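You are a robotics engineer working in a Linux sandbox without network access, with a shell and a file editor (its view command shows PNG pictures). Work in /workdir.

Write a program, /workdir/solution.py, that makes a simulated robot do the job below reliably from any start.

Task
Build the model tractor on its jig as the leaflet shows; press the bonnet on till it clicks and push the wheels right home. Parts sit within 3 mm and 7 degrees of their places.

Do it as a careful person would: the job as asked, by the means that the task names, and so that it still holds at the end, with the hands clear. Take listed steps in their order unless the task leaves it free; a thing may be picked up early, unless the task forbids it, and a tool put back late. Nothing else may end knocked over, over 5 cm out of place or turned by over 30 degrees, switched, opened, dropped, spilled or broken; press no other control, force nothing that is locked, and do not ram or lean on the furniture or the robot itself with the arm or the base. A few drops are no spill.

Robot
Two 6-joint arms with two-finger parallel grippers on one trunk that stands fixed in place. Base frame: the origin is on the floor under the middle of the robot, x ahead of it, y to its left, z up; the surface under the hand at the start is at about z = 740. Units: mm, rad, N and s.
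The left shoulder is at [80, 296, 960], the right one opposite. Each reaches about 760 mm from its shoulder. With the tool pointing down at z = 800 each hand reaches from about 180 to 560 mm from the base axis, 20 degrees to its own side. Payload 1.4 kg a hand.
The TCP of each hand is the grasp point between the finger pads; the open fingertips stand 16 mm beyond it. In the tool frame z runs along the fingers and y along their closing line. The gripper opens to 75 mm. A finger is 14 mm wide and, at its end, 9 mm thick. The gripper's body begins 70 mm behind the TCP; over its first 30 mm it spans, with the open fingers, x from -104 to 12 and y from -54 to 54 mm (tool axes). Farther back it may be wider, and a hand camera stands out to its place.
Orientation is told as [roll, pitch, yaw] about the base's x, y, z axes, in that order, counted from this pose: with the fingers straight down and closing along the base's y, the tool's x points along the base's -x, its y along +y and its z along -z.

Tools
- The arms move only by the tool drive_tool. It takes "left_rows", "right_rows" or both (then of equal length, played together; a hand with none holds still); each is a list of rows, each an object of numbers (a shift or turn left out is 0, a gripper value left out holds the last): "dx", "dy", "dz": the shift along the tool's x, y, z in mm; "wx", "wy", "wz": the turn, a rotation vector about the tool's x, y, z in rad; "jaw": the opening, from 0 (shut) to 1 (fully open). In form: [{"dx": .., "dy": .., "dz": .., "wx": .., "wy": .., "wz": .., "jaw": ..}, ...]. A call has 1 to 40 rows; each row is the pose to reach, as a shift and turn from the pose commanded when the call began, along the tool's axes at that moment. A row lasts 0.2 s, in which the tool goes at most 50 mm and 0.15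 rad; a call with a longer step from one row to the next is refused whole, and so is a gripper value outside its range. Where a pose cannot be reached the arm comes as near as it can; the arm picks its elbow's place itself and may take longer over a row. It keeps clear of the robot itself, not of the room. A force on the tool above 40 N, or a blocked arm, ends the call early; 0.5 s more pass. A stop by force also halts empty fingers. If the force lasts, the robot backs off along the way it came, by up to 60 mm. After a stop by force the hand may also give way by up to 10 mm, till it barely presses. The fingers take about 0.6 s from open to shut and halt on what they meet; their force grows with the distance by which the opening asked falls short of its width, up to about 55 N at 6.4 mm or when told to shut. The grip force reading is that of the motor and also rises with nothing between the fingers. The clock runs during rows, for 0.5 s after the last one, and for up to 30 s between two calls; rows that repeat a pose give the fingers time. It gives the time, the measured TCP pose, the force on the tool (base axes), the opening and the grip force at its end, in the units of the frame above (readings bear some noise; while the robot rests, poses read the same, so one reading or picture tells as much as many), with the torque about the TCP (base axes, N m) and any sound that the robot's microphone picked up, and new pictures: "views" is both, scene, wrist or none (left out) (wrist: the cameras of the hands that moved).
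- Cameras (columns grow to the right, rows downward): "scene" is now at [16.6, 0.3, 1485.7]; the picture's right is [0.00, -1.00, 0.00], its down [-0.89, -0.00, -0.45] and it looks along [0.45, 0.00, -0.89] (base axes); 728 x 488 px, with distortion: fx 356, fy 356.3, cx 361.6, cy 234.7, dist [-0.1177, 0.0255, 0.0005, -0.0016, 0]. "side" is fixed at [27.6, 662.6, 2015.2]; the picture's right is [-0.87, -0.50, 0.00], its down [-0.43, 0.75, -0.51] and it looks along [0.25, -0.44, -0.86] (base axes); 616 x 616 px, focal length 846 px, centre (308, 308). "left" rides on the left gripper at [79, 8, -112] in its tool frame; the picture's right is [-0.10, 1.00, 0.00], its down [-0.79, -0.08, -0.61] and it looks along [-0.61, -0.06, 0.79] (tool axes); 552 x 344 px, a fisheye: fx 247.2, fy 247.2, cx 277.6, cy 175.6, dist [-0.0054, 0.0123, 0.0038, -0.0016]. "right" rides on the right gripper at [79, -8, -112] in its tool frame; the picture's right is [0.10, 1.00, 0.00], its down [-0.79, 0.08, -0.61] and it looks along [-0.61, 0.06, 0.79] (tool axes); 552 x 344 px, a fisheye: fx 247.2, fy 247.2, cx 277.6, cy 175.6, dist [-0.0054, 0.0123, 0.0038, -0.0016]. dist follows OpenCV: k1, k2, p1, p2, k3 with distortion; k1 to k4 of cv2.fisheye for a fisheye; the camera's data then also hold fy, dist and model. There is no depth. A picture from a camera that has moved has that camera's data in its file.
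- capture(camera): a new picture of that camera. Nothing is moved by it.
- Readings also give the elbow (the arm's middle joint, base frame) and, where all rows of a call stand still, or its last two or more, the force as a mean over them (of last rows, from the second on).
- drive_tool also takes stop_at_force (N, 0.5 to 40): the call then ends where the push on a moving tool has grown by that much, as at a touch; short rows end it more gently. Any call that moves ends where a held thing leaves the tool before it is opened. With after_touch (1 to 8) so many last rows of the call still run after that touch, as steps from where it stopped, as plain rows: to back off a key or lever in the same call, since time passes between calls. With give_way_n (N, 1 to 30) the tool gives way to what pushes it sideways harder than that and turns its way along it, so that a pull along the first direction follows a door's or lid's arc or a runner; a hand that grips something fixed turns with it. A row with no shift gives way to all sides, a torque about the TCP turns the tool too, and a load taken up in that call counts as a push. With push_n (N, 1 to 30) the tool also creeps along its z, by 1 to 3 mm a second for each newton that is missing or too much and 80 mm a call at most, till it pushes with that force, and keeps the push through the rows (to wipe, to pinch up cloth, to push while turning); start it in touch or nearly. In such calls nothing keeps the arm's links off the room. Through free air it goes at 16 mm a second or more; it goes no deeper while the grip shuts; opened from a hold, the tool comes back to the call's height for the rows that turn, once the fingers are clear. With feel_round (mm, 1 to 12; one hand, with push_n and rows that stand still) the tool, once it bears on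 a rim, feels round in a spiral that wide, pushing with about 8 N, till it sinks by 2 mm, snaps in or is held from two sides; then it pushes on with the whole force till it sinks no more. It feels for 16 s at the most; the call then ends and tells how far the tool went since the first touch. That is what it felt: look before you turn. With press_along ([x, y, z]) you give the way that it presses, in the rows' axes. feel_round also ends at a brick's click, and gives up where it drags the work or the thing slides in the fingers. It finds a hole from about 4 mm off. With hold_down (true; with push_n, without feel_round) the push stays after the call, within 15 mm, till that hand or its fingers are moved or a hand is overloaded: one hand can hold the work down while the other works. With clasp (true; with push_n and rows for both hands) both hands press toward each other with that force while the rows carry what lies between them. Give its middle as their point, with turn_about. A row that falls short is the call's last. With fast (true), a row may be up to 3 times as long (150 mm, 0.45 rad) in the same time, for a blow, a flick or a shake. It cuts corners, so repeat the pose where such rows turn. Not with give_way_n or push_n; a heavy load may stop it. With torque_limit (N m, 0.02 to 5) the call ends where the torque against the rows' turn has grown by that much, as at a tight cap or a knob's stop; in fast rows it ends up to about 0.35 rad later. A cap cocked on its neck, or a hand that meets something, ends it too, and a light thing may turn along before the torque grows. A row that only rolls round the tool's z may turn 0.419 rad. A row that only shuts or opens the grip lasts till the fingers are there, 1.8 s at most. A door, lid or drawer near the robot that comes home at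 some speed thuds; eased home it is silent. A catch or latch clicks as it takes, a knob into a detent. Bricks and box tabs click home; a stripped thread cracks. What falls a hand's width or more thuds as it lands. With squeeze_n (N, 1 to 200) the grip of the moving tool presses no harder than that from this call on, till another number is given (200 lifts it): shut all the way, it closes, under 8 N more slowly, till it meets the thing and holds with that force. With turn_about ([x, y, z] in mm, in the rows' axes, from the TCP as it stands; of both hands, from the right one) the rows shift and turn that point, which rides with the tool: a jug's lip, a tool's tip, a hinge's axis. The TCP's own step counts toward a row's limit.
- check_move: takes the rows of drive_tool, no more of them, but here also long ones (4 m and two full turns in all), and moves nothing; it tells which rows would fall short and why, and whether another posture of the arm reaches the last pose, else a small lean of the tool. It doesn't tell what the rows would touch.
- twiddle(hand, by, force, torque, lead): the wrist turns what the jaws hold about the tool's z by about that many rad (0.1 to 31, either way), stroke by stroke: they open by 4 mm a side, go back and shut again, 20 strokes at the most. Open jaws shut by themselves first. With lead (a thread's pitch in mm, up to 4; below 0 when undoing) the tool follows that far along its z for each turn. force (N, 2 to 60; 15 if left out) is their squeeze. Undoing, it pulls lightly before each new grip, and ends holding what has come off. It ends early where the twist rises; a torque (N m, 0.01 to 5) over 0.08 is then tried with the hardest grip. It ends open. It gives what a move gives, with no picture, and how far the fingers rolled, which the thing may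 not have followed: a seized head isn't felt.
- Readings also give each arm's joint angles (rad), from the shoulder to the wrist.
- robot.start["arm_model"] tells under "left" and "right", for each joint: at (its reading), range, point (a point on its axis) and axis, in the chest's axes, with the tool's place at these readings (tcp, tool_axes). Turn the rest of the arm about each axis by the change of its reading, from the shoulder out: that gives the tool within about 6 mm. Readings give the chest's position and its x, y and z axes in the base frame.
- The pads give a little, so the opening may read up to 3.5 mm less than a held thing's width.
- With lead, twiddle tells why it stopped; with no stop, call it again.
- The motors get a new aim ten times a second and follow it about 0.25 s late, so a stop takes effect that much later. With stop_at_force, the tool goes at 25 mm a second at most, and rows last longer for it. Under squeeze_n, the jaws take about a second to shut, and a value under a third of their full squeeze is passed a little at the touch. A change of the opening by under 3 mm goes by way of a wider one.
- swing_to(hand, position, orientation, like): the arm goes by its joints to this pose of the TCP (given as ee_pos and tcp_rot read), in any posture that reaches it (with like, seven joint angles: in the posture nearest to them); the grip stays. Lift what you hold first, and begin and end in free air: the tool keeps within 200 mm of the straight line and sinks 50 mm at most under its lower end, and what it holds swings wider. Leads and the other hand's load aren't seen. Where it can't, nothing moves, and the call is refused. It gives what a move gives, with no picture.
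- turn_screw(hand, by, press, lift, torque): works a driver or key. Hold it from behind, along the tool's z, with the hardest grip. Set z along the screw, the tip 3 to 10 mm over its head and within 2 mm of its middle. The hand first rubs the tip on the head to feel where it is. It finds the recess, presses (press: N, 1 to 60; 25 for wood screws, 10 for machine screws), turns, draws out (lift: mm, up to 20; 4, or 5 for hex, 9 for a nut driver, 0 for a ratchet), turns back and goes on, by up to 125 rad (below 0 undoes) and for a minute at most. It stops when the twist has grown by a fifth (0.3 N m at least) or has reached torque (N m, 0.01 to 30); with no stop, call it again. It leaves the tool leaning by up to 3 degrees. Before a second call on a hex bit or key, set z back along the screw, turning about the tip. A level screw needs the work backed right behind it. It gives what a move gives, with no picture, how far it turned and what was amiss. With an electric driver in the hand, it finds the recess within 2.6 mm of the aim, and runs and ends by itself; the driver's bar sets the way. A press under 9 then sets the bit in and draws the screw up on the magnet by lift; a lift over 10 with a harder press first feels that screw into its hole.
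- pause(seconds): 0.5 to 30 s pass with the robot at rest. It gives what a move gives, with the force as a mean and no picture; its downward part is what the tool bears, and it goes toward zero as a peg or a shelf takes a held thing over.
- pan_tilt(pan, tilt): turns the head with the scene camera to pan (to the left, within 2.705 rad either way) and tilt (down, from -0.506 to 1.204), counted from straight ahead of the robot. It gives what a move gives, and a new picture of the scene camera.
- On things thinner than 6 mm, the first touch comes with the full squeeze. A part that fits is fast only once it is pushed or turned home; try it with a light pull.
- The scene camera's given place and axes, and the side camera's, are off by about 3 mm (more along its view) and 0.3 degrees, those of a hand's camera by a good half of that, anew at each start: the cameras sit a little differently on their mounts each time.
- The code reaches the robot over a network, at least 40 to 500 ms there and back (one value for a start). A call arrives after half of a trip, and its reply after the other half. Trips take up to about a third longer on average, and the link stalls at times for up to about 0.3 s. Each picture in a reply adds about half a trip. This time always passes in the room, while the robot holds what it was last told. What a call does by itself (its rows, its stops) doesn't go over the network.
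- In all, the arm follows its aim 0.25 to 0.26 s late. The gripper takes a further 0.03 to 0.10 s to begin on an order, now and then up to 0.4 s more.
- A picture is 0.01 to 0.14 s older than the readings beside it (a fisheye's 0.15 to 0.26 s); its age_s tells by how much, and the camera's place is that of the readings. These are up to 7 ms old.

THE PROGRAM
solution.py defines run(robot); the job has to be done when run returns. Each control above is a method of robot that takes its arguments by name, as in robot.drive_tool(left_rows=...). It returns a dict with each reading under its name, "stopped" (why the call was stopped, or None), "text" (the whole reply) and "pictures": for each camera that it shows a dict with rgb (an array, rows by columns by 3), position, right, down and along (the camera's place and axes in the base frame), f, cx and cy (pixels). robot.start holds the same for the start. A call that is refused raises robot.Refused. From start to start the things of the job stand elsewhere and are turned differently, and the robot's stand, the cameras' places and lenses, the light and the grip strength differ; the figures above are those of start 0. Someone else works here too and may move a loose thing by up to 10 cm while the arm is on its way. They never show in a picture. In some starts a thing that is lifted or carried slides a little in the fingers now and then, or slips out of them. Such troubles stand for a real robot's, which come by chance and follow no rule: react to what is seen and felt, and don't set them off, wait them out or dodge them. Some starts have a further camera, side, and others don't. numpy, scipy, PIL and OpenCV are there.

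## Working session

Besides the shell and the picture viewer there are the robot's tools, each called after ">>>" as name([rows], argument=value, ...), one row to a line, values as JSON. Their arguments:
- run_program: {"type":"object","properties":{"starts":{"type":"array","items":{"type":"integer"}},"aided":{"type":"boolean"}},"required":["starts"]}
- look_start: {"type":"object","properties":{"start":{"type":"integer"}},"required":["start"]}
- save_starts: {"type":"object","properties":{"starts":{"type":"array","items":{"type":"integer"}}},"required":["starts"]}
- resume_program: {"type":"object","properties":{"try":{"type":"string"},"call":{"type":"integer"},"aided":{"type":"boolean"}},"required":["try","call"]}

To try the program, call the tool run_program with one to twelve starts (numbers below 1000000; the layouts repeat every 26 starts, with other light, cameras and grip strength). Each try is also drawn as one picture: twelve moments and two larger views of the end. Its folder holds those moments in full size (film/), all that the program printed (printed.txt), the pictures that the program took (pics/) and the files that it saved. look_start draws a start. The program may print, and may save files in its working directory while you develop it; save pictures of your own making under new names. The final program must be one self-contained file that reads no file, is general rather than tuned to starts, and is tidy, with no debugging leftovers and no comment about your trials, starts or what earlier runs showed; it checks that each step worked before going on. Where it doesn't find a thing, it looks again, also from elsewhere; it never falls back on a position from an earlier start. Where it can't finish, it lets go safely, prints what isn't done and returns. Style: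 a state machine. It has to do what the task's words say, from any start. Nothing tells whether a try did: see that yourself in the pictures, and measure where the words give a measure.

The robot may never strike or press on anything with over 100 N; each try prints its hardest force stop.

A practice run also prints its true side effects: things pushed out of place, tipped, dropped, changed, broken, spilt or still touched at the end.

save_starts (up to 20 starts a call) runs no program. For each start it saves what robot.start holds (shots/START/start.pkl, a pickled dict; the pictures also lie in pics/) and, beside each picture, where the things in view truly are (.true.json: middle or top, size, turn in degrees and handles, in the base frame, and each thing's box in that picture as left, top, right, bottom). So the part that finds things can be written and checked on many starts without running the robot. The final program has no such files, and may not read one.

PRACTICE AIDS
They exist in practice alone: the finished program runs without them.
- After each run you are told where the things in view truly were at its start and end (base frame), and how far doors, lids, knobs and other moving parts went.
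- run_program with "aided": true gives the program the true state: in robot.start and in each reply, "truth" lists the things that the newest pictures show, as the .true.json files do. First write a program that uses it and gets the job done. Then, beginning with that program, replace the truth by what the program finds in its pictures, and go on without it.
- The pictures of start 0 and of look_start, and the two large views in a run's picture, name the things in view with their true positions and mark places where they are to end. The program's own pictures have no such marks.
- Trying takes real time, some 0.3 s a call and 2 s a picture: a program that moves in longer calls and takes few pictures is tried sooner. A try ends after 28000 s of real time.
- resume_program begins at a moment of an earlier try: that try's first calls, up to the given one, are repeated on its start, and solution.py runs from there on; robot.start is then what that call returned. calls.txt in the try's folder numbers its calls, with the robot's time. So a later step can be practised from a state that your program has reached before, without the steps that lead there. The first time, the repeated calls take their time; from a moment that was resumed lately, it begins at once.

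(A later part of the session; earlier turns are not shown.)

```bash
cd /workdir; cat src/80_* src/85_*
```

```text
# ----------------------------------------------------------------------------------------------
# What the hands do with a part
# ----------------------------------------------------------------------------------------------
def held_leeway(arm, shift):
    """A held part can only slide and turn between the pads."""
    R = np.kron(np.eye(2), arm.tool[:3, :3])
    return R @ leeway((shift, 0.5, shift), (0.3, 1.5 * shift, 0.3)) @ R.T


class Hands:
    def __init__(self, cell):
        self.cell = cell

    def reach(self, arm, tool, way_out, length, within=2.0):
        """Brings the tool to a pose in free air."""
        stroke, aim = Stroke(arm, tool, way_out, length), tool
        for attempt in range(3):
            self.cell.strike(stroke, aim)
            miss = gap(arm.tool, tool)
            note('  reach', miss[:3], np.degrees(miss[3:]))
            if attempt == 0 and size(miss[:3]) < 3 * within:
                arm.learn_lags(stroke.ways)
            if size(miss[:3]) < within:
                return
            aim = nudged(aim, miss * min(1, 3 * within / size(miss[:3])))
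        if size(miss[:3]) > 2 * within:
            raise Setback(f'the {arm.side} hand does not get to its place')

    def grasp(self, arm, thing, step, doubt):
        """Closes a hand on a part, after a last look at it; gives the part's pose in the tool's frame."""
        cell, grasp, width = self.cell, step.grasp, step.width
        cell.travel(arm, arm.links_for(backed(thing.pose @ grasp @ step.lean))[0], open_for(width))
        fit = fit_edges(thing.shape, thing.pose, [cell.look(arm)], cell.bodies(thing), doubt)
        note('  refit', show(fit.pose, thing.pose), '%.2f %.0f' % (fit.share, fit.length), cell.robot.file)
        if fit.share < FAIR_SHARE and fit.length > 12:
            thing.examined = False
            raise Setback(f'the {thing.kind} is not where it was')
        tool = fit.pose @ grasp @ step.lean
        thing.place, thing.examined = fit.pose, False
        arm.errand = SimpleNamespace(tool=tool, back=backed(tool), opening=open_for(width))
        self.reach(arm, tool, -tool[:3, 2], BACK_OFF)
        cell.set_jaws(arm, 0)
        note('  width %.1f of %.1f' % (arm.opening, width), show(arm.tool, tool))
        if not width - 4.5 < arm.opening < width + 2:
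            raise Setback(f'the {arm.side} hand has not got the {thing.kind} as meant')
        meant = inv(arm.tool) @ tool
        return nudged(meant, np.r_[0, -meant[1, 3], 0, np.cross(meant[:3, 1], EY)]) @ inv(grasp)

    def grip(self, thing, step):
        self.cell.park(self.cell.other(step.arm))
        thing.place = step.place
        thing.hold(step.arm, self.grasp(step.arm, thing, step, leeway(0.7, 1)), step.width)

    def take(self, thing, step):
        cell, arm = self.cell, step.arm
        self.grip(thing, step)
        arm.errand.back = shifted(arm.tool, EZ * LIFT)
        cell.slide(arm, arm.errand.back)
        self.check_grip(thing)
        arm.errand = None

    def hand_over(self, thing, step):
        cell, giver, taker = self.cell, step.arm, self.cell.other(step.arm)
        cell.park(taker)
        cell.travel(giver, giver.links_for(step.tool)[0])
        self.check_grip(thing)
        grip = self.grasp(taker, thing, step, leeway(2.5, 1))
        opening = open_for(thing.width)
        thing.hold(taker, grip, step.width)
        taker.errand = None
        cell.set_jaws(giver, opening)
        cell.slide(giver, backed(giver.tool, 45))
        self.check_grip(thing)

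    def put_down(self, thing, place):
        cell, arm = self.cell, thing.hand
        cell.park(cell.other(arm))
        cell.travel(arm, arm.links_for(shifted(place, EZ * LIFT) @ inv(thing.grip))[0])
        self.check_grip(thing)
        tool = place @ inv(thing.grip)
        cell.press(arm, tool, thing.middle, -1.0 * EZ)
        note('  down', show(arm.tool, tool))
        self.let_go(thing)

    def let_go(self, thing):
        cell, arm = self.cell, thing.hand
        openings = open_for(thing.width, np.array([SPARE_TO_LEAVE, 14, 20, 28]))
        room = Obstacles(cell.bodies(thing)).distance(hand_bodies(np.array([arm.tool] * 4), openings))
        cell.ease(arm)
        thing.place, thing.hand = thing.pose, None
        cell.set_jaws(arm, openings[np.argmax(np.minimum(room, (openings - thing.width) / 3))])
        arm.errand = SimpleNamespace(tool=arm.tool, back=backed(arm.tool), opening=arm.opening)
        cell.slide(arm, arm.errand.back)
        arm.errand = None

    def withdraw(self, arm):
        """After a setback: takes a hand back into free air, and notes the pose that let it down."""
        cell, held, errand = self.cell, self.cell.held_by(arm), arm.errand
        if held and arm.opening < held.width - 6:
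            held.drop()
        if errand:
            arm.errand = None
            arm.letdowns.append(errand.tool)
            if not cell.held_by(arm):
                cell.set_jaws(arm, errand.opening)
            cell.slide(arm, errand.back)

    def measure_grip(self, thing, views, wide):
        """Finds how a held part lies between the fingers; gives the share of its edges that were found."""
        arm, others = thing.hand, self.cell.bodies(thing)
        prior = held_leeway(arm, 2.0 if wide else 0.5)
        down = unit(np.cross(arm.tool[:3, 1], np.cross(-EZ + 0.05 * arm.tool[:3, 2], arm.tool[:3, 1])))
        guesses = shifted(thing.pose, np.outer((0, 3.5, 7) if wide else (0,), down))
        fits = [fit_edges(thing.shape, guess, views, others, prior) for guess in guesses]
        fit = max(fits, key=lambda fit: fit.share - size(gap(thing.pose, fit.pose)[:3]) / 150)
        if wide:
            note('  grip', show(fit.pose, thing.pose), np.array([f.share for f in fits]) * 100, '%.0f' % fit.length, self.cell.robot.file)
        if fit.share >= FAIR_SHARE:
            thing.grip = inv(arm.tool) @ fit.pose
        return fit.share if fit.length > 12 else FAIR_SHARE

    def finds_grip(self, thing):
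        """Looks for a held part that may have turned and slid far between the pads."""
        arm, others = thing.hand, self.cell.bodies(thing)
        views, pads = [self.cell.look(arm)], arm.tool @ pose(9 * EZ)
        guesses = [pads @ spin(axis, angle) @ inv(pads) @ thing.pose
                   for axis, angles in ((EY, range(-30, 31, 10)), (EX, (-8, 8)), (EZ, (-8, 8))) for angle in angles]
        fit = max((fit_edges(thing.shape, guess, views, others, leeway(3, 4)) for guess in guesses), key=lambda fit: fit.share)
        note('  finds', show(fit.pose, thing.pose), '%.2f %.0f' % (fit.share, fit.length), self.cell.robot.file)
        if fit.share > FAIR_SHARE + 0.08:
            thing.grip = inv(arm.tool) @ fit.pose
        return fit.share > FAIR_SHARE + 0.08

    def check_grip(self, thing):
        if self.measure_grip(thing, [self.cell.look(thing.hand)], True) < FAIR_SHARE:
            raise Setback(f'the {thing.kind} is not in the hand as it should be')
# ----------------------------------------------------------------------------------------------
# Fitting a held part into its slot: short strokes, each aimed by what both hands' cameras show
# ----------------------------------------------------------------------------------------------
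class Search:
    """Odds for where a hole truly lies, across the way in, from where the pictures put it."""

    STEP = 0.15

    def __init__(self, way_out):
        first = unit(np.cross(way_out, EY))
        a, b = np.mgrid[-22:23, -22:23] * self.STEP
        self.places = a[..., None] * first + b[..., None] * np.cross(way_out, first)
        self.odds = (1 + (a * a + b * b) / 0.6) ** -2.2

    def missed_at(self, place):
        self.odds *= 0.15 + 0.85 / (1 + np.exp(np.minimum((0.55 - size(self.places - place)) / 0.12, 50)))

    @property
    def best(self):
        return self.places.reshape(-1, 3)[ndimage.gaussian_filter(self.odds, 0.55 / self.STEP, mode='constant').argmax()]


class Fitting:
    def __init__(self, hands, thing, slot, seat):
        self.hands, self.cell, self.thing, self.slot = hands, hands.cell, thing, slot
        self.arm, self.eyes, self.clicked = thing.hand, [thing.hand], False
        self.turn = inv(self.cell.slot_pose(slot)[0]) @ seat
        reachable = [hover for hover in HOVERS if self.arm.links_for(self.tool_at(slot.depth + hover))[1] > 0.06]
        self.hover = max(reachable, default=min(HOVERS))

    @property
    def way_out(self):
        return self.cell.slot_pose(self.slot)[1]

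    @property
    def seat(self):
        """The chosen one of the poses, all alike, in which the part sits in its slot."""
        return self.cell.slot_pose(self.slot)[0] @ self.turn

    def nose(self, T):
        return apply(T, -self.slot.nose * self.way_out @ self.seat[:3, :3])

    def offset(self):
        """How far the part's nose is from home: along the way out, and across it."""
        off = self.nose(self.thing.pose) - self.nose(self.seat)
        return off @ self.way_out, off - self.way_out * (off @ self.way_out)

    def tool_at(self, height, aside=0.0):
        return shifted(self.seat, self.way_out * height + aside) @ inv(self.thing.grip)

    def look(self):
        """New views from the hands, and from them the pose of what the part goes onto."""
        views = [self.cell.look(arm) for arm in self.eyes]
        self.cell.follow_base(self.cell.thing(self.slot.on), views)
        return views

    def watch(self, wide=False):
        views = self.look()
        share = self.hands.measure_grip(self.thing, views, wide)
        if share < FAIR_SHARE and not wide:
            share = self.hands.measure_grip(self.thing, views, True)
        if share < FAIR_SHARE:
            raise Setback(f'the {self.thing.kind} is not in the hand as it should be')
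        return share

    def post_observer(self):
        """Puts the other hand where it sees the part's leading side from a new direction, if it can."""
        cell, arm, thing, way_out, tool = self.cell, self.arm, self.thing, self.way_out, self.tool_at(0)
        skin = apply(shifted(self.seat, way_out * (self.slot.depth + 3)), thing.shape.skin)
        leading = skin[np.argsort(skin @ way_out)[:len(skin) // 2]]
        own = unit(leading.mean(0) - apply(arm.tool, arm.mount[:3, 3]))
        swept = [body for T in (tool, backed(tool)) for body in arm.bodies(arm.links_for(T)[0])]
        with suppress(Setback):
            self.eyes = [arm, cell.go_to_see([cell.other(arm)], leading[::len(leading) // 25], cell.bodies(thing),
                                             lambda d: 2 * np.abs(d @ own) + 1.5 * (d @ way_out) ** 2, 150, 330, swept)]

    def approach(self):
        cell, arm = self.cell, self.arm
        cell.park(cell.other(arm))
        cell.travel(arm, arm.links_for(self.tool_at(self.slot.depth + self.hover))[0])
        self.post_observer()
        self.watch(wide=True)

    def enter(self):
        """Brings the part's nose into the mouth of its slot."""
        cell, arm, depth, way_out = self.cell, self.arm, self.slot.depth, self.way_out
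        arm.errand = SimpleNamespace(tool=self.tool_at(0), back=arm.tool, opening=open_for(self.thing.width))
        stroke, search = Stroke(arm, self.tool_at(depth + 5), way_out, self.hover - 5), Search(way_out)
        cell.strike(stroke, stroke.goal)
        arm.learn_lags(stroke.ways)
        share = self.watch()
        bias = gap(stroke.goal, arm.tool)
        note('  hover', off(self.thing.pose, self.seat), '%.2f' % share, 'bias', bias[:3], np.degrees(bias[3:]), 'base', show(cell.chassis.pose), len(self.eyes))
        for strokes in range(2, 16):
            aim = nudged(self.tool_at(depth - 3.5, search.best), -bias)
            cell.strike(stroke, aim)
            share = self.watch()
            height, aside = self.offset()
            note('  peck', search.best, '%.1f' % (height - depth), aside, off(self.thing.pose, self.seat), '%.2f' % share, cell.robot.file)
            if size(aside) > 9 or height > depth + 12:
                break
            if height < depth - 1.8 and size(aside) < 3:
                return
            miss = gap(aim, arm.tool)[:3] - bias[:3]
            bias[:3] += (miss - way_out * (miss @ way_out)) / min(strokes, 3)
            search.missed_at(aside)
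        raise Setback(f'the {self.thing.kind} does not go in')

    def push_home(self):
        cell, slot = self.cell, self.slot
        for force in slot.force * np.array([1, 1.6, 2.2]):
            reply = cell.press(self.arm, self.tool_at(0), self.nose(self.thing.pose), -self.way_out * force)
            self.clicked |= any(sound in reply['text'] for sound in ('click', 'snap'))
            share = self.watch()
            note('  pressed %.0f' % force, off(self.thing.pose, self.seat), '%.2f' % share, reply[self.arm.side + '_force'], 'base', show(cell.chassis.pose), cell.robot.file)
            height, aside = self.offset()
            if size(aside) > 3.5:
                raise Setback(f'the {self.thing.kind} has missed its slot')
            if height < 0.8 and (self.clicked or not slot.clicks):
                return
```

```bash
cd /workdir; cat src/90_* src/68_*
```

```text
# ----------------------------------------------------------------------------------------------
# The job as a state machine: each state does one step, checks it, and names the state to follow
# ----------------------------------------------------------------------------------------------
SETBACKS_PER_STEP, REPAIRS_PER_PART = 10, 3


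class Job:
    def __init__(self, robot):
        self.cell = Cell(robot)
        self.survey, self.hands = Survey(self.cell), Hands(self.cell)
        self.todo, self.repairs, self.setbacks = list(SLOTS), [], 0
        self.ready = self.clearing = False
        self.part = self.step = self.fitting = None

    def advance(self, state):
        try:
            return getattr(self, state)()
        except (Setback, self.cell.robot.Refused) as trouble:
            print(f'{state}: {trouble}')
            self.setbacks += 1
            return 'recover' if self.setbacks <= SETBACKS_PER_STEP else 'give_up'

    def set_up(self):
        cell, survey = self.cell, self.survey
        for arm in cell.arms:
            cell.follow(arm, [arm.home], 32)
        survey.find_board()
        survey.take_stock()
        for arm in cell.arms:
            survey.calibrate(arm)
        survey.find_chassis()
        self.ready = True
        return 'choose'

    def choose(self):
        cell, self.clearing = self.cell, False
        if not self.todo:
            return 'inspect'
        self.survey.take_stock()
        parts = [thing for thing in cell.loose() if thing.kind == self.todo[0].kind]
        found = [thing for thing in parts if thing.place is not None]
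        if not found:
            self.survey.search(parts[0])
            return 'choose'
        self.part = min(found, key=lambda thing: len(found) > 1 and Plan(cell, thing, self.todo[0]).price)
        return 'plan' if self.part.examined else 'examine'

    def examine(self):
        self.survey.examine(self.part)
        return 'plan'

    def plan(self):
        cell, part = self.cell, self.part
        if self.clearing:
            self.step = easiest_rest(cell, part) if part.hand else easiest_take(cell, part, EZ * LIFT)
        else:
            self.step = Plan(cell, part, self.todo[0]).step
        if self.step:
            return self.step.kind
        if self.clearing:
            return 'give_up'
        self.setbacks += 1
        return 'make_room' if self.setbacks <= SETBACKS_PER_STEP else 'give_up'

    def make_room(self):
        """No grasp will do: a held part is set down to be taken anew, else a neighbour in its way is set aside."""
        cell, part = self.cell, self.part
        self.clearing = True
        if part.hand:
            return 'plan'
        neighbours = [thing for thing in cell.loose() if thing is not part and thing.place is not None]
        for thing in sorted(neighbours, key=lambda thing: size(thing.middle - part.middle))[:4]:
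            place, thing.place = thing.place, None
            helps, thing.place = Plan(cell, part, self.todo[0]).step, place
            if helps:
                self.part = thing
                return 'plan' if thing.examined else 'examine'
        for arm in cell.arms:
            arm.letdowns = []
        part.examined = False
        raise Setback(f'no grasp takes the {part.kind} to its place')

    def take(self):
        self.hands.take(self.part, self.step)
        return 'plan'

    def hand_over(self):
        self.hands.hand_over(self.part, self.step)
        return 'plan'

    def put_down(self):
        self.hands.put_down(self.part, self.step.place)
        self.survey.examine(self.part)
        return 'choose' if self.clearing else 'plan'

    def insert(self):
        self.fitting = Fitting(self.hands, self.part, self.todo[0], self.step.place)
        self.fitting.approach()
        return 'enter'

    def enter(self):
        self.fitting.enter()
        return 'push_home'

    def push_home(self):
        self.fitting.push_home()
        return 'release'

    def release(self):
        self.hands.let_go(self.part)
        if self.survey.seating(self.part, self.todo[0], self.fitting.look()) == 'home':
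            return 'tick_off'
        return 'check'

    def check(self):
        """A closer look at a part that may or may not be in its slot."""
        part, slot = self.part, self.todo[0]
        pts = cube(self.cell.slot_pose(slot)[0][:3, 3], 15)
        views = self.survey.look_over(pts, ((0.3, -0.7, -0.7), (0.3, 0.7, -0.7)))
        verdict = self.survey.seating(part, slot, views)
        if verdict == 'away':
            part.forget()
            raise Setback(f'the {part.kind} is not in its slot')
        return 'tick_off' if verdict == 'home' or self.repairs.count(slot.name) >= REPAIRS_PER_PART else 'grip_again'

    def grip_again(self):
        cell, part, slot = self.cell, self.part, self.todo[0]
        print(f'the {part.kind} is not right home')
        self.repairs.append(slot.name)
        step = easiest_take(cell, part, cell.slot_pose(slot)[1])
        if step is None:
            return 'tick_off'
        self.hands.grip(part, step)
        self.fitting = Fitting(self.hands, part, slot, cell.nearest_seat(slot, part.pose))
        return 'push_home'

    def tick_off(self):
        self.part.slot, self.part, self.setbacks = self.todo.pop(0), None, 0
        return 'choose'

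    def inspect(self):
        """Looks the whole tractor over, and sees again to a part that has come out of place."""
        views = self.survey.look_over(cube((0, 0, 30), 70), ((0.7, 0, -0.7), (0, -0.7, -0.7), (0, 0.7, -0.7)))
        self.todo = [thing.slot for thing in self.cell.things[1:] if thing.slot and self.survey.seating(thing, thing.slot, views) != 'home']
        for thing in self.cell.things[1:]:
            if thing.slot in self.todo and self.repairs.count(thing.slot.name) < REPAIRS_PER_PART:
                self.repairs.append(thing.slot.name)
                self.todo, self.part, thing.slot = [thing.slot], thing, None
                return 'check'
        return 'finish'

    def recover(self):
        cell, part = self.cell, self.part
        for arm in cell.arms:
            self.hands.withdraw(arm)
        if not self.ready:
            return 'set_up'
        if part and part.hand:
            self.clearing |= not self.hands.finds_grip(part)
            return 'plan'
        if part and part.place is not None and not part.examined:
            slot = self.todo[0]
            if apart(part.place, cell.slot_pose(slot)[0])[0] < slot.depth + 25:
                return 'check'
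            if part.overview is None:
                part.forget()
        return 'choose'

    def give_up(self):
        """Sets down what is held, where it can."""
        for arm in self.cell.arms:
            with suppress(Setback, self.cell.robot.Refused):
                self.hands.withdraw(arm)
                held = self.cell.held_by(arm)
                step = held and easiest_rest(self.cell, held)
                if step:
                    self.hands.put_down(held, step.place)
        return 'finish'

    def finish(self):
        with suppress(Setback, self.cell.robot.Refused):
            self.cell.park(*self.cell.arms)
        print('not done: ' + '; '.join(slot.name for slot in self.todo) if self.todo else 'the tractor is built')


def run(robot):
    job, state = Job(robot), 'set_up'
    while state:
        state = job.advance(state)
# ----------------------------------------------------------------------------------------------
# Finding the board and the parts
# ----------------------------------------------------------------------------------------------
MAT_HEIGHT = 750.0
HEAD_AIMS = [(0, 1.05), (0, 0.9), (0.3, 1.0), (-0.3, 1.0), (0, 1.2), (0.6, 0.9), (-0.6, 0.9)]
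SEARCH_SPOTS = [(60, -60), (60, 60), (120, -230), (-20, -250), (-100, 0), (100, 260), (-60, 280), (0, 420), (0, -420)]


def cube(middle, half):
    return np.asarray(middle) + box(pm(half), pm(half), (0, half), '')[0][0]


def slanted(d):
    """A price for directions of view: least for one that is steep, but clear of the glare from above."""
    return 6 * (d[:, 2] + 0.83) ** 2 + 8 * np.maximum(-d[:, 2] - 0.9, 0)


def differs(pts, before, after):
    """Whether the colours at some points have changed from one view to another."""
    colours = [view.colours(view.pixels(pts)[0][None])[0] for view in (before, after)]
    return (size(colours[0] - colours[1]) > 45).mean() > 0.15


class Survey:
    def __init__(self, cell):
        self.cell, self.mistakes = cell, []

    def find_board(self):
        for pan, tilt in HEAD_AIMS:
            board = find_board(self.cell.robot.pan_tilt(pan=pan, tilt=tilt)['pictures']['scene'], MAT_HEIGHT)
            if board is not None:
                return self.cell.set_board(board)
        raise Setback('the board is not to be seen')

    def calibrate(self, arm):
        """Looks at the mat's corners and at the chassis, to learn where the camera and the fingers truly are."""
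        cell = self.cell
        targets = [(-60, 230 * arm.sign, 0), (100, 230 * arm.sign, 0), (0, 70, 50), (0, -55, 60)]
        for attempt in range(9):
            if len(arm.calibration.samples) < len(targets):
                cell.go_to_see([arm], cube(targets[len(arm.calibration.samples)], 20), [],
                               lambda d: 2 * (d[:, 2] + 1) + cell.random.random(len(d)), 200, 300)
                view = cell.look(arm)
                if attempt == 0:
                    self.find_fingers(arm, view)
        cell.park(arm)
        if len(arm.calibration.samples) < len(targets):
            raise Setback(f"the {arm.side} camera does not find the mat's grid")

    @staticmethod
    def find_fingers(arm, view):
        fingers = Shape(both_sides(moved(FINGER.solids, pose(EY * arm.opening / 2)), 1), 2)
        view = copy(view)
        view.cam, view.eye, view.robot, view.trust = arm.read_mount, arm.read_mount[:3, 3], [(PALM, pose())], 1.0
        fit = fit_edges(fingers, pose(), [view], [], leeway(1.7, 0.2))
        arm.mount = inv(fit.pose) @ arm.read_mount
        note('mount', show(fit.pose), '%.2f' % fit.share)

    def find_chassis(self):
        if self.cell.follow_base(self.cell.chassis, self.cell.views) < FAIR_SHARE:
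            raise Setback('the chassis is not on its jig')

    def take_stock(self):
        """From the head: notices which loose parts have moved, and finds those whose places are not known."""
        cell = self.cell
        cell.park(*cell.arms)
        view = cell.look_from_head()
        for thing in cell.loose():
            if thing.overview and thing.place is not None and differs(apply(thing.place, thing.shape.skin), thing.overview, view):
                note('changed', thing.kind)
                thing.forget()
            thing.overview = view
        self.find_in_holders(view)
        self.find_in(view)

    def find_in_holders(self, view):
        cell = self.cell
        for thing in cell.missing():
            for place in HOLDERS.get(thing.kind, []):
                if not any(size(T[:3, 3] - place) < 15 for shape, T in cell.bodies() if shape is thing.shape):
                    patch = Patch(view, place + thing.shape.middle, 80, 1.5, cell.bodies())
                    found = match(thing.shape, pose(place), [patch], 3)
                    note('holder', thing.kind, '%.2f' % found.quality)
                    if found.quality > 0.06:
                        thing.place = pose(place)
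                        break

    def find_in(self, view):
        cell = self.cell
        if not cell.missing():
            return
        patch = Patch(view, np.array([60, 0, 8.0]), (280, 560), 2.0, cell.bodies())
        for thing in cell.missing():
            spots = [spot for spot in patch.spots(thing.kind)
                     if not any(kind == thing.kind and size(spot[:2] - at[:2]) < 20 for kind, at in self.mistakes)]
            rivals = sum(MAIN_PAINTS[other.kind] == MAIN_PAINTS[thing.kind] for other in cell.missing())
            found = max((recognise(thing.kind, spot, [view], cell.bodies(), 4 + 0.5 * thing.shape.radius)
                         for spot in spots[:rivals + 1]), key=lambda found: found.worth, default=None)
            if found and found.quality > 0.15:
                thing.place = found.pose
                patch.allow_for(*thing.body)

    def search(self, thing):
        """Looks round with the hands for a part that the head does not see."""
        cell = self.cell
        for x, y in SEARCH_SPOTS:
            with suppress(Setback):
                arm = cell.go_to_see(cell.arms, cube((x, y, 0), 45), cell.bodies(), lambda d: d[:, 0] + d[:, 2], 230, 330)
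                self.find_in(cell.look(arm))
                cell.park(arm)
            if thing.place is not None:
                return
        self.mistakes = []
        raise Setback(f'the {thing.kind} is not to be seen')

    def examine(self, thing):
        """Finds how a part lies, from two sides or more; and its neighbours too, where they show."""
        cell, views = self.cell, []
        spot, pts = thing.middle, apply(thing.place, thing.shape.skin[::len(thing.shape.skin) // 25])
        for _ in range(4):
            seen = np.array([unit(spot - view.eye) for view in views] + [EZ])
            arm = cell.go_to_see(cell.arms, pts, cell.bodies(thing),
                                 lambda d: slanted(d) + 12 * np.maximum(d @ seen.T - 0.75, 0).sum(1), 160, 260)
            views.append(cell.look(arm))
            if len(views) > 1 and self.identify(thing, views):
                break
        else:
            self.mistakes.append((thing.kind, spot))
            thing.forget()
        if not thing.examined:
            raise Setback(f'the {thing.kind} is not where it seemed to be')
        for other in cell.loose():
            if other.place is not None and not other.examined and size(other.middle - spot) < 130:
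                pts = apply(other.place, other.shape.skin)
                if all(view.sees(pts, cell.bodies(other)).mean() > 0.7 for view in views):
                    self.identify(other, views)

    def look_over(self, pts, directions):
        """Views of some points on the tractor, from near each of the directions."""
        cell, views = self.cell, []
        for direction in unit(directions):
            with suppress(Setback):
                views.append(cell.look(cell.go_to_see(cell.arms, pts, [], lambda d: 6 * (1 - d @ direction), 170, 290)))
        if not views:
            raise Setback('no hand can look at the tractor')
        cell.follow_base(cell.chassis, views)
        return views

    def seating(self, thing, slot, views):
        """Measures a part at its slot, and tells whether it is 'home', 'near' to that or 'away'."""
        cell = self.cell
        seat, way_out = cell.nearest_seat(slot, thing.place), cell.slot_pose(slot)[1]
        guesses = [seat, shifted(seat, way_out * 4), shifted(seat, way_out * slot.depth * 0.7)]
        guesses += [thing.place] * bool(apart(thing.place, seat)[0] < slot.depth + 8)
        fit = max((fit_edges(thing.shape, guess, views, cell.bodies(thing), leeway(1.2, 2.5)) for guess in guesses),
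                  key=lambda fit: fit.share - apart(fit.pose, seat)[0] / 100)
        distance, angle = apart(fit.pose, seat)
        note('  seating', slot.name, off(fit.pose, seat), '%.2f %.0f' % (fit.share, fit.length), cell.robot.file)
        if fit.length < 12:
            return 'home'
        if fit.share < FAIR_SHARE:
            return 'away'
        thing.place = fit.pose
        return 'home' if distance < 2.2 and angle < 6.5 else 'near'

    def identify(self, thing, views):
        """Sets the pose of the part that the views show at a thing's place: itself, or one of its paint and size."""
        cell = self.cell
        rivals = {other.kind: other for other in cell.loose() if not other.examined and other.kind not in HOLDERS
                  and MAIN_PAINTS[other.kind] == MAIN_PAINTS[thing.kind]}
        found, which = max(((recognise(kind, thing.middle, views, cell.bodies(thing), 4 + 0.4 * thing.shape.radius), other)
                            for kind, other in {**rivals, thing.kind: thing}.items()), key=lambda pair: pair[0].worth)
        note('  identify', thing.kind, which.kind, 'q%.2f e%.2f' % (found.quality, found.share), show(found.pose))
        if found.share < 0.42 or found.quality < (0.3 if found.share < 0.58 else 0.12):
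            return False
        thing.forget()
        which.place, which.examined = found.pose, True
        return True
```

```bash
cd /workdir; cat dev/hooks.py dev/x.py dev/p1.py dev/p1a.py dev/sm.py dev/lg.sh; cat src/20_*; sed -n 1,80p dev/world.py
```

```text
# ---- development hooks (never in the final file) ----
import pickle, glob, os, time, json
np.set_printoptions(precision=1, suppress=True, linewidth=170)
NAMES={'engine block':'engine','radiator':'radiator','exhaust stack':'exhaust','steering wheel':'steering wheel','tractor seat':'seat','mudguard':'mudguard','big rear wheel':'rear wheel','small front wheel':'front wheel','bonnet':'bonnet','tractor chassis':'chassis'}
CENTRE={'bonnet':(0,0,16),'seat':(0,-0.8,19),'mudguard':(7,0,20.2),'engine':(0,0,15),'radiator':(0,0,20),'steering wheel':(0,0,6),'exhaust':(0,0,26),'front wheel':(0,0,0),'rear wheel':(0,0,0),'chassis':(0,0,66)}
def from_truth(t,B):
    kind=NAMES[t['name']]; R=spin(EZ,t['yaw']+90)
    if t.get('tilt',0)>45:
        if kind in('mudguard','engine'): R=R@spin(EY,-90 if abs(t['tilt']-90)<20 or kind=='engine' else 60)
        if kind=='radiator': R=R@spin(EX,90)
        if kind=='seat': R=R@spin(EX,69)
    return kind,pose(np.array(t['centre'])-B[:3,3])@R@pose(-np.array(CENTRE[kind],float))
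_files={}
class Spy:
    def __init__(self,robot,count=0): self.__dict__.update(robot=robot,count=count,start=robot.start,Refused=robot.Refused,last=robot.start,truth=robot.start.get('truth'),file=None,felt=[],skips=0)
    def __getattr__(self,name):
        f=getattr(self.robot,name)
        def call(**k):
            self.count+=1; r=f(**k); self.last=r
            if r.get('truth'): self.truth=r['truth']
            if name=='drive_tool':
                t=first(r['text']).strip(' |')
                if t and (t!=self.__dict__.get('said') or 'heard' in t): note('   >>',self.count,t[:300])
                self.said=t
            for cam,p in (r.get('pictures') or {}).items():
                fs=sorted(glob.glob(f'pics/*_{cam}.png'),key=lambda f:int(f[5:].split('_')[0]))
                if fs: _files[id(p['rgb'])]=(p['rgb'],os.path.abspath(fs[-1])); self.file=fs[-1]
            for key in list(_files)[:-80]: del _files[key]
            return r
        return call
def _shapes():
    d={k:v for k,v in globals().items() if isinstance(v,Shape)}; d.update({'S'+k:v for k,v in SHAPES.items()}); d.update({'F%d'%i:f[0] for i,f in enumerate(FIXTURES)}); d.update({'slot%d'%i:s for i,s in enumerate(SLOTS)}); return d
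def snap(name,obj,spy):
    ids={id(v):k for k,v in _shapes().items()}
    class P(pickle.Pickler):
        def persistent_id(self,o):
            if o is spy: return ('robot',)
            if isinstance(o,type) and globals().get(o.__name__) is o and o.__module__==Shape.__module__: return ('class',o.__name__)
            if id(o) in ids: return ('shape',ids[id(o)])
            if isinstance(o,np.ndarray) and id(o) in _files: return ('rgb',_files[id(o)][1])
    with open(f'snap_{spy.count:04d}_{name}.pkl'.replace(' ',''),'wb') as f: P(f).dump(obj)
def unsnap(path,spy=None):
    sh=_shapes()
    class U(pickle.Unpickler):
        def persistent_load(self,k):
            if k[0]=='robot': return spy
            if k[0]=='class': return globals()[k[1]]
            if k[0]=='shape': return sh[k[1]]
            if not os.path.exists(k[1]): return np.zeros((488,728,3) if 'scene' in k[1] else (344,552,3),np.uint8)
            rgb=cv2.imread(k[1])[:,:,::-1].copy(); _files[id(rgb)]=(rgb,k[1]); return rgb
    path=sorted(glob.glob(path))[-1]
    if spy: spy.count=int(os.path.basename(path).split('_')[1])
    o=U(open(path,'rb')).load()
    if spy:
        job=o[0]
        for a in job.cell.arms:
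            if a.side+'_ee_pos' in spy.start: assert apart(a.chain.fk(a.q),read_pose(spy.start,a.side))[0]<4,'snapshot does not match the call'
    return o
def show(T,ref=None):
    d=gap(np.eye(4),T if ref is None else inv(ref)@T); return '(%.1f %.1f %.1f|%.1f %.1f %.1f)'%(*d[:3],*np.degrees(d[3:]))
def first(text): return ' | '.join(l for l in text.split('\n') if not l.startswith(('left_','right_','t:','chest','head')) and 'joints allow' not in l)
_print=print
def note(*a):
    with open('log.txt','a') if 'runs/' in os.getcwd() else open('/dev/stdout','a') as f: _print(*a,file=f)
def print(*a,**k):
    if not str(a[0]).startswith(tuple(k+':' for k in vars(Job))) or 'runs/' not in os.getcwd(): _print(*a,**k)
    if 'runs/' in os.getcwd(): note('!!',*a)
def drive_job(job,state,spy,stop=()):
    while state and state not in stop:
        t0=time.process_time(); w0=time.time(); snap(state,(job,state),spy); c0=spy.count
        name=job.todo[0].name if job.todo else ''
        if state not in('plan',): note(f'[{c0}] {state} {name}')
        new=job.advance(state)
        if state=='give_up' and spy.truth and len(job.todo)>1 and spy.skips<1: spy.skips+=1; print('SKIP',job.todo.pop(0).name); job.setbacks=0; job.part=None; new='choose'
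        if state=='tick_off' and spy.truth: tell_fit(job,name)
        if state in('set_up',) or time.process_time()-t0>20: note(f'    ({state}: cpu {time.process_time()-t0:.0f} real {time.time()-w0:.0f})')
        state=new
    snap('end',(job,state),spy); note('felt',np.mean(spy.felt,0)*1e3,np.std(spy.felt,0)*1e3,np.abs(spy.felt).max(0)*1e3)
def start_number(): return int(os.getcwd().split('start')[-1])
def slots_named(*names): return [next(s for s in SLOTS if s.name==n) for n in names]
def tell_truth(job,kind=None):
    job.cell.robot.capture(camera='scene')
    for t in job.cell.robot.truth or []:
        k=NAMES.get(t['name'])
        if k and (kind is None or k in kind): note('   truth',k,np.array(t['centre'])-job.cell.board[:3,3],t['yaw'],t.get('tilt'))
def tell_fit(job,name):
    T={}
    for t in job.cell.robot.truth: T.setdefault(NAMES.get(t['name']),[]).append(t)
    if 'chassis' in T: c=T['chassis'][0]; note('   truth chassis',c['centre'],c['yaw'],c.get('tilt'))
def off(T,ref):
    d=gap(ref,T); return '[%.1f %.1f %.1f|%.1f %.1f %.1f]'%(*d[:3],*np.degrees(d[3:]))
def run(robot):
    spy=Spy(robot); job=Job(spy)
    drive_job(job,'set_up',spy)
    import resource; print('rss',resource.getrusage(resource.RUSAGE_SELF).ru_maxrss//1024,'cpu %.0f'%time.process_time())
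def run(robot):
    spy=Spy(robot); job=Job(spy); cell=job.cell; L,R=cell.arms
    rng=np.random.default_rng(start_number())
    for a in cell.arms: cell.follow(a,[a.home],32)
    out=[]
    for k in range(4):
        A,B=(L,R) if k%2==0 else (R,L)
        cell.follow(B,[B.home],32)
        while True:
            T=spin(EZ,rng.uniform(-60,0)*A.sign,(rng.uniform(380,500),rng.uniform(-40,60)*A.sign,rng.uniform(930,980)))@spin(EY,rng.uniform(-50,0))@spin(EX,rng.uniform(-30,30))@spin(EZ,rng.uniform(-100,100))@pose(R=TOOL_DOWN)
            q,m=A.chain.ik(T)
            if m>0.2: break
        cell.follow(A,[q],32)
        n=0
        while n<60:
            G=spin(EZ,rng.uniform(0,70)*A.sign,T[:3,3]+rng.uniform((-200,-100,-60),(60,100,200))+(0,-30*A.sign,0))@spin(EY,rng.uniform(-65,10))@spin(EX,rng.uniform(-50,50))@spin(EZ,rng.uniform(-115,115))@pose(R=TOOL_DOWN)
            g,m=B.chain.ik(G)
            if m<0.15: continue
            n+=1
            path=B.home+np.outer(np.r_[np.linspace(0.1,0.4,4),np.linspace(0.42,1,36)],g-B.home)
            try: r=spy.check_move(**{B.side+'_rows':as_rows(B.command,B.chain.fk(path))})
            except robot.Refused as e: note('refused',e); continue
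            out.append((A.side,A.chain.ik(A.command)[0],A.q.copy(),path,r['text']))
            if n<3 and k==0: print(r['text'], list(r.keys()))
        cell.follow(A,[A.home],32)
    pickle.dump((robot.start,out),open('probe.pkl','wb'))
    # resync
    T=shifted(L.command,np.array([20,-30,-40.]))
    rpy=Rotation.from_matrix(T[:3,:3]@TOOL_DOWN).as_euler('xyz')
    r=spy.swing_to(hand='left',position=list(T[:3,3]),orientation=list(rpy)); print(r['text']); print(off(read_pose(r,'left'),T))
    r=spy.swing_to(hand='left',position=list(T[:3,3]),orientation=list(rpy),like=r['left_joint angles']); print(first(r['text']),r['t']); print(off(read_pose(r,'left'),T))
    r=spy.swing_to(hand='left',position=r['left_ee_pos'],orientation=r['left_tcp_rot'],like=r['left_joint angles']); print(first(r['text']),r['t']); print(off(read_pose(r,'left'),T))
exec(open('/workdir/dev/world.py').read())
import re
from scipy.spatial import cKDTree
D=[]
for s in (0,1,2):
    st,out_=pickle.load(open(f'/workdir/runs/027_start{s}/probe.pkl','rb')); c=Cell(SimpleNamespace(start=st)); c.set_board(pose()); arms={a.side:a for a in c.arms}
    for side,qc,q,path,text in out_:
        A=arms[side]; B=c.other(A)
        m=re.search(r'\(row (\d+): ([^;]*);',text)
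        bA=A.bodies(qc,75.)
        def dist(qb):
            bB=B.bodies(qb,75.); best=(999,)
            for i,(s1,T1) in enumerate(bA):
                for j,(s2,T2) in enumerate(bB):
                    if norm(apply(T1,s1.middle)-apply(T2,s2.middle))-s1.radius-s2.radius>min(best[0],120): continue
                    p1,p2=apply(T1,s1.skin[::3]),apply(T2,s2.skin[::3]); d,k=cKDTree(p1).query(p2); n=d.argmin()
                    if d[n]<best[0]: best=(d[n],i,j,apply(inv(bA[-1][1]),p1[k[n]]),apply(inv(bB[-1][1]),p2[n]))
            g=min(size(corners(bA)-bB[5][1][:3,3]).min(),size(corners(bB)-bA[5][1][:3,3]).min())
            return (*best,g)
        if m and 'other arm' in m[2]:
            r=int(m[1])-1; a,b=dist(path[r-1]),dist(path[r]); D.append((b[0],b[-1],a[0],a[-1],b[1],b[2]))
        elif m: print('   ',m[2])
D=np.array(D); pickle.dump(D,open('/tmp/D.pkl','wb')); print(D[D[:,0]>14][np.argsort(D[D[:,0]>14][:,1])].round().astype(int).tolist())
import sys,glob,re,collections
run=sys.argv[1]; starts=sys.argv[2:]
for d in sorted(glob.glob(f'/workdir/runs/{run}_start*'),key=lambda d:int(d.split('start')[-1])):
    s=d.split('start')[-1]
    if starts and s not in starts: continue
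    L=open(d+'/log.txt').read().split('\n'); print('==',s); cur='';call=0; pecks=collections.OrderedDict(); said=collections.OrderedDict(); short=''
    for l in L:
        m=re.match(r'\[(\d+)\] (\w+) ?(.*)',l)
        if m: call,cur=m[1],m[3]
        if l.startswith('  peck'): pecks[cur]=pecks.get(cur,0)+1
        if l.startswith('  SHORT'): short=' <'+re.sub(r'row \d+: ','',l[8:]).split(';')[0]+'>'
        if l.startswith('!!') or (l.startswith('   >>') and 'heard: snap' not in l and not re.match(r'   >> \d+ stops so far: \d+$',l)):
            t=re.sub(r'^   >> \d+','>>',l)[:130]+short; short=''; said.setdefault((cur,t),[]).append(call)
        if l.startswith('felt'): print(l)
    print('  pecks',' '.join(''.join(w[:3] if i==0 else w[0] for i,w in enumerate(k.replace(',','').split()))+f':{v}' for k,v in pecks.items()))
    for (cur,t),c in said.items(): print('  ',c[0],f'x{len(c)}' if len(c)>1 else '',cur,'|',t)
#!/bin/bash
# lg.sh run start fromcall tocall
awk -v a=$3 -v b=$4 '/^\[[0-9]+\]/{c=substr($1,2)+0} c>=a&&c<=b' /workdir/runs/$1_start$2/log.txt | grep -v "^holder\|^mount\|truth ch\|board \[" | sed 's/pics\///; s/\.png//; s/  */ /g' | cut -c1-${5:-150}
# ----------------------------------------------------------------------------------------------
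# Kinematics of one arm (base frame)
# ----------------------------------------------------------------------------------------------
JOINTS = [0, 1, 3, 4, 5, 6]


def read_pose(reply, side):
    return pose(reply[side + '_ee_pos'], Rotation.from_euler('xyz', reply[side + '_tcp_rot']).as_matrix() @ TOOL_DOWN)


def cross_matrix(a):
    return np.array([[0, -a[2], a[1]], [a[2], 0, -a[0]], [-a[1], a[0], 0]])


def angle_about(axis, u, v):
    """The turn about the axis that takes u nearest to v."""
    return np.arctan2(np.cross(u, v) @ axis, (u * v).sum(-1) - (u @ axis) * (v @ axis))


def swung(axis, angle, v):
    c, s = np.cos(angle)[..., None], np.sin(angle)[..., None]
    return v * c + np.cross(axis, v) * s + axis * np.asarray(v @ axis)[..., None] * (1 - c)


class Chain:
    """Forward and inverse kinematics; joint angles may come in batches."""

    def __init__(self, start, side):
        model = start['arm_model'][side]
        chest = pose(start['chest position'], np.array(start['chest axes'], float).T)
        self.at = np.array(model['at'])[JOINTS]
        self.lo, self.hi = np.array(model['range'])[JOINTS].T
        self.axes = unit(np.array(model['axis'])[JOINTS] @ chest[:3, :3].T)
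        self.points = apply(chest, np.array(model['point'])[JOINTS])
        self.tool = chest @ pose(model['tcp'], Rotation.from_matrix(np.array(model['tool_axes']).T).as_matrix())
        self.K = [cross_matrix(a) for a in self.axes]

    def frames(self, q):
        """Tool poses, and the joints' axes and points."""
        q = np.asarray(q, float)
        R, p = np.broadcast_to(np.eye(3), q.shape[:-1] + (3, 3)), np.zeros(q.shape[:-1] + (3,))
        axes, points = [], []
        for i, K in enumerate(self.K):
            axes.append(R @ self.axes[i])
            points.append(R @ self.points[i] + p)
            a = (q[..., i] - self.at[i])[..., None, None]
            R = R @ (np.eye(3) + np.sin(a) * K + (1 - np.cos(a)) * (K @ K))
            p = points[-1] - R @ self.points[i]
        T = np.zeros(q.shape[:-1] + (4, 4))
        T[..., :3, :3], T[..., :3, 3], T[..., 3, 3] = R @ self.tool[:3, :3], R @ self.tool[:3, 3] + p, 1
        return T, np.stack(axes, -2), np.stack(points, -2)

    def fk(self, q):
        return self.frames(q)[0]

    def fk_jacobian(self, q):
        T, axes, points = self.frames(q)
        J = np.concatenate([np.cross(axes, T[..., None, :3, 3] - points), axes], -1)
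        return T, np.swapaxes(J, -1, -2)

    def polish(self, goal, q, rounds=4):
        """Newton steps toward one tool pose."""
        for _ in range(rounds):
            T, J = self.fk_jacobian(q)
            q = q + np.linalg.solve(J, gap(T, goal))
        return q

    def ik(self, T):
        """Joint angles for tool poses (elbow up), and each one's margin (rad) to the ends of its travel."""
        a, P = self.axes, self.points
        wrist = P[5] + a[5] * np.dot(P[4] - P[5], a[5])
        W = T[..., :3, :3] @ apply(inv(self.tool), wrist) + T[..., :3, 3]
        d0 = angle_about(a[0], wrist - P[0], W - P[0])
        W = P[0] + swung(a[0], -d0, W - P[0])
        roll = swung(a[0], -d0, T[..., :3, :3] @ (self.tool[:3, :3].T @ a[5]))
        side = swung(a[0], -d0, T[..., :3, :3] @ (self.tool[:3, :3].T @ a[4]))
        lean = np.cross(a[4], a[5]) @ a[1]
        d4 = np.sign(lean) * (np.arcsin(np.clip(roll @ a[1], -1, 1)) - np.arcsin(a[5] @ a[1]))
        pitch = angle_about(a[1], swung(a[4], d4, a[5]), roll)
        d5 = angle_about(a[5], a[4], swung(a[4], -d4, swung(a[1], -pitch, side)))
        flat = np.eye(3) - np.outer(a[1], a[1])
        reach = (W - swung(a[1], pitch, wrist - P[3]) - P[1]) @ flat
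        upper, fore = (P[2] - P[1]) @ flat, (P[3] - P[2]) @ flat
        cosine = ((reach ** 2).sum(-1) - upper @ upper - fore @ fore) / (2 * size(upper) * size(fore))
        bend = np.arccos(np.clip(cosine, -1, 1))
        d2 = bend - angle_about(a[1], upper, fore)
        d1 = angle_about(a[1], upper + swung(a[1], d2, fore), reach)
        q = self.at + np.stack([d0, d1, d2, pitch - d1 - d2, d4, d5], -1)
        middle = (self.lo + self.hi) / 2
        q = (q - middle + np.pi) % (2 * np.pi) - np.pi + middle
        margin = np.minimum(np.minimum(q - self.lo, self.hi - q).min(-1), 0.5 * (bend - 0.25))
        return q, np.minimum(margin, np.minimum(1 - cosine, 1 + cosine) * 20)
exec(open('/workdir/dev/lib.py').read())
import inspect
def use(*fs):
    for f in fs: exec(compile(open('/workdir/dev/'+f).read(),f,'exec'),inspect.stack()[1].frame.f_globals)
use('hooks.py')
def fake_cell(s):
    st=pickle.load(open(f'/workdir/shots/{s}/start.pkl','rb')); c=Cell(SimpleNamespace(start=st)); B=board_true(s); c.set_board(B)
    for a in c.arms: a.q=a.home.copy()
    c.things=[c.chassis]
    for t in truths(s%26):
        if t['name'] in NAMES and 'chassis' not in t['name']: c.things.append(Thing(*from_truth(t,B)))
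    return c
def closeup(v,target,span,bodies=(),others=(),px=440,g=0.7,text=''):
    z=np.asarray(target,float)-v.eye; dist=norm(z); z=unit(z); x=unit(np.cross(z,EZ if z[2]>-0.97 else EX)); R=np.stack([x,np.cross(z,x),z],1); f=px*dist/span; q=(np.arange(px)-px/2+0.5)/f
    uv=v.lens.project(np.stack([*np.meshgrid(q,q),np.ones((px,px))],-1)@R.T@v.cam[:3,:3]).astype(np.float32)
    im=gam(cv2.remap(v.rgb,uv,None,cv2.INTER_LANCZOS4)[:,:,::-1].copy(),g)
    for k,(sh,T) in enumerate(bodies):
        E=sh.edges; eye=apply(inv(T),v.eye); d=E.p-eye; a,b=(E.n1*unit(d)).sum(1),(E.n2*unit(d)).sum(1)
        i=np.nonzero((a*b<0)|(E.sharp&(np.maximum(a,b)<-0.12)))[0]; i=i[v.sees(apply(T,E.p[i]),[o for o in others if o[0] is not sh])]; i=i[sh.hits(eye,unit(d[i]))[0]>size(d[i])-0.8]
        cc=(apply(T,E.p[i])-v.eye)@R
        for p in cc[:,:2]/cc[:,2:]*f+px/2-0.5: cv2.circle(im,(int(p[0]*8),int(p[1]*8)),7,[(0,255,0),(255,0,255),(0,255,255),(255,128,0)][k%4],-1,cv2.LINE_AA,3)
    cv2.putText(im,text or '%.0f'%dist,(5,15),0,0.45,(0,255,255)); return im
def out(ims,cols=3,f='a'): mont(ims,f'/workdir/v/{f}.png',cols,1)
def surveys(run='020'):
    return {int(f.split('start')[1].split('/')[0]):unsnap(f) for f in sorted(glob.glob(f'/workdir/runs/{run}_start*/snap*survey.pkl'))}
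def relocated(run='020'):
    S=surveys(run); f=f'/workdir/dev/cams{run}.pkl'
    if not os.path.exists(f):
        D={}
        for s,c in S.items():
            for a in c.arms:
                vs=[(i,v) for i,v in enumerate(c.views) if v.arm is a and v.trust==1]; k=Calibration(a.chain,a.mount,c.board)
                for (i,v),(q,sl,cam,w) in zip(vs,a.calibration.samples):
                    r=locate_camera(v.rgb,v.lens,k.camera(q,sl)[0],k.spread(q,sl))
                    if r: k.learn(q,sl,*r); D[s,i]=k.camera(q,sl)[0]
                D[s,a.side]=(k.terms,k.doubt,k.samples,k.rest)
        pickle.dump(D,open(f,'wb'))
    D=pickle.load(open(f,'rb'))
    for s,c in S.items():
        for a in c.arms: k=a.calibration; k.terms,k.doubt,k.samples,k.rest=D[s,a.side]
        for v in c.views+[c.head_view]: v.balance=white_balance(v.rgb,np.ones(3))
        v.cam=Grid(v.rgb,v.lens).settle(shifted(v.cam,-5*EZ),(3,2.5,2,2,1.5,1.5,1.5,1.2,1.2))[0]; v.eye=v.cam[:3,3]
        for i,v in enumerate(c.views):
            if (s,i) in D: M=D[s,i]@inv(v.cam); v.cam=D[s,i]; v.eye=v.cam[:3,3]; n=0 if v.arm.side=='left' else 9; v.robot=[(sh,M@T if n<=j<n+9 else T) for j,(sh,T) in enumerate(v.robot)]
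            else: v.trust=0.05
    return S
def versus(kind,T,tr,B):
    c=apply(T,CENTRE[kind])-(np.array(tr['centre'])-B[:3,3]); tilt=np.degrees(np.arccos(np.clip(T[2,2],-1,1))); yaw=np.degrees(np.arctan2(-T[1,1],-T[0,1]))
    per={'engine':180,'radiator':180,'steering wheel':120,'exhaust':1e-3}.get(kind,360)
    return c,tilt-tr.get('tilt',0),(yaw-tr['yaw']+per/2)%per-per/2
def loose(c): return [(t,tr) for t,tr in zip(c.things[1:],[t for t in c.truth if t['name'] in NAMES and 'chassis' not in t['name']])]
def outline(im,lens,cam,bodies,col=(0,255,0),s=1.0,off=(0,0)):
    for sh,T in bodies:
        for v,_ in sh.solids:
            p=apply(inv(cam)@T,v)
            if p[:,2].min()<5: continue
            uv=((lens.project(p)-off+0.5)*s-0.5)
            cv2.polylines(im,[(cv2.convexHull(uv.astype(np.float32))*8).astype(np.int32)],True,col,1,cv2.LINE_AA,3)
def job_of(run,start,name='end'):
    return unsnap(f'/workdir/runs/{run}_start{start}/snap_*{name}.pkl')[0]
def why(c,arm,th,site,some,way_out,spare,over=8):
    tools=((site@symmetries(th.kind))[:,None]@some.tools).reshape(-1,4,4); op=np.tile(open_for(some.widths,spare),len(symmetries(th.kind))); w=np.tile(some.widths,len(symmetries(th.kind)))
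    k=tools[:,2,2]<0.2; tools,op,w=tools[k],op[k],w[k]
    k=arm.chain.ik(c.board@tools)[1]>-0.05; tools,op,w=tools[k],op[k],w[k]
    if not len(tools): return 'unreachable'
    ends=np.stack([tools,backed(tools),shifted(tools,way_out),shifted(tools,-over*unit(way_out))]); links,m=arm.links_for(ends,1)
    bulk=corners(arm.limbs(links[:3],ends[:3])+[(PALM_HULL,ends[:3])]); whole=np.concatenate([bulk,corners(hand_bodies(ends[:3],op)[:2])],-2); ob=Obstacles(c.bodies(th))
    x,y,z=np.moveaxis(whole,-1,0)
    D=dict(reach=(m.min(0)-0.06)*100,tip=ground_distance(corners(hand_bodies(tools,op,FINGER,PALM))).min(-1)+0.5,bulk=ground_distance(bulk).min((0,2))-5,furn=furniture_distance(whole,c.board).min((0,2))-2,
      obst=np.min([ob.distance(hand_bodies(p,op),12.0) for p in (tools,backed(tools,20),backed(tools),shifted(tools,way_out))],0)-0.5)
    A=np.array(list(D.values())); ok=(A>=0).all(0); i=np.minimum(A,0).sum(0).argmax() if not ok.any() else A.min(0).argmax()
    return f'{ok.sum()}/{len(tools)} best w{w[i]:.0f} z{np.round(tools[i,:3,2],1)} '+' '.join(f'{k}:{v[i]:.0f}' for k,v in D.items() if v[i]<0)
def why2(c,arm,th,site,some,way_out,spare,leans=None):
    o=[]
    for w in np.unique(some.widths):
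        k=some.widths==w; tools=some.tools[k]
        if leans is not None: tools=np.concatenate([tools@l for l in leans if abs(l[1,2])*(w+15)<9])
        r=why(c,arm,th,site,SimpleNamespace(tools=tools,widths=np.full(len(tools),w)),way_out,spare)
        if r!='unreachable' and sum(map(float,[x.split(':')[1] for x in r.split() if ':' in x]))>-25: o.append(r.replace('best ',''))
    return arm.side[0]+': '+' | '.join(o)
```

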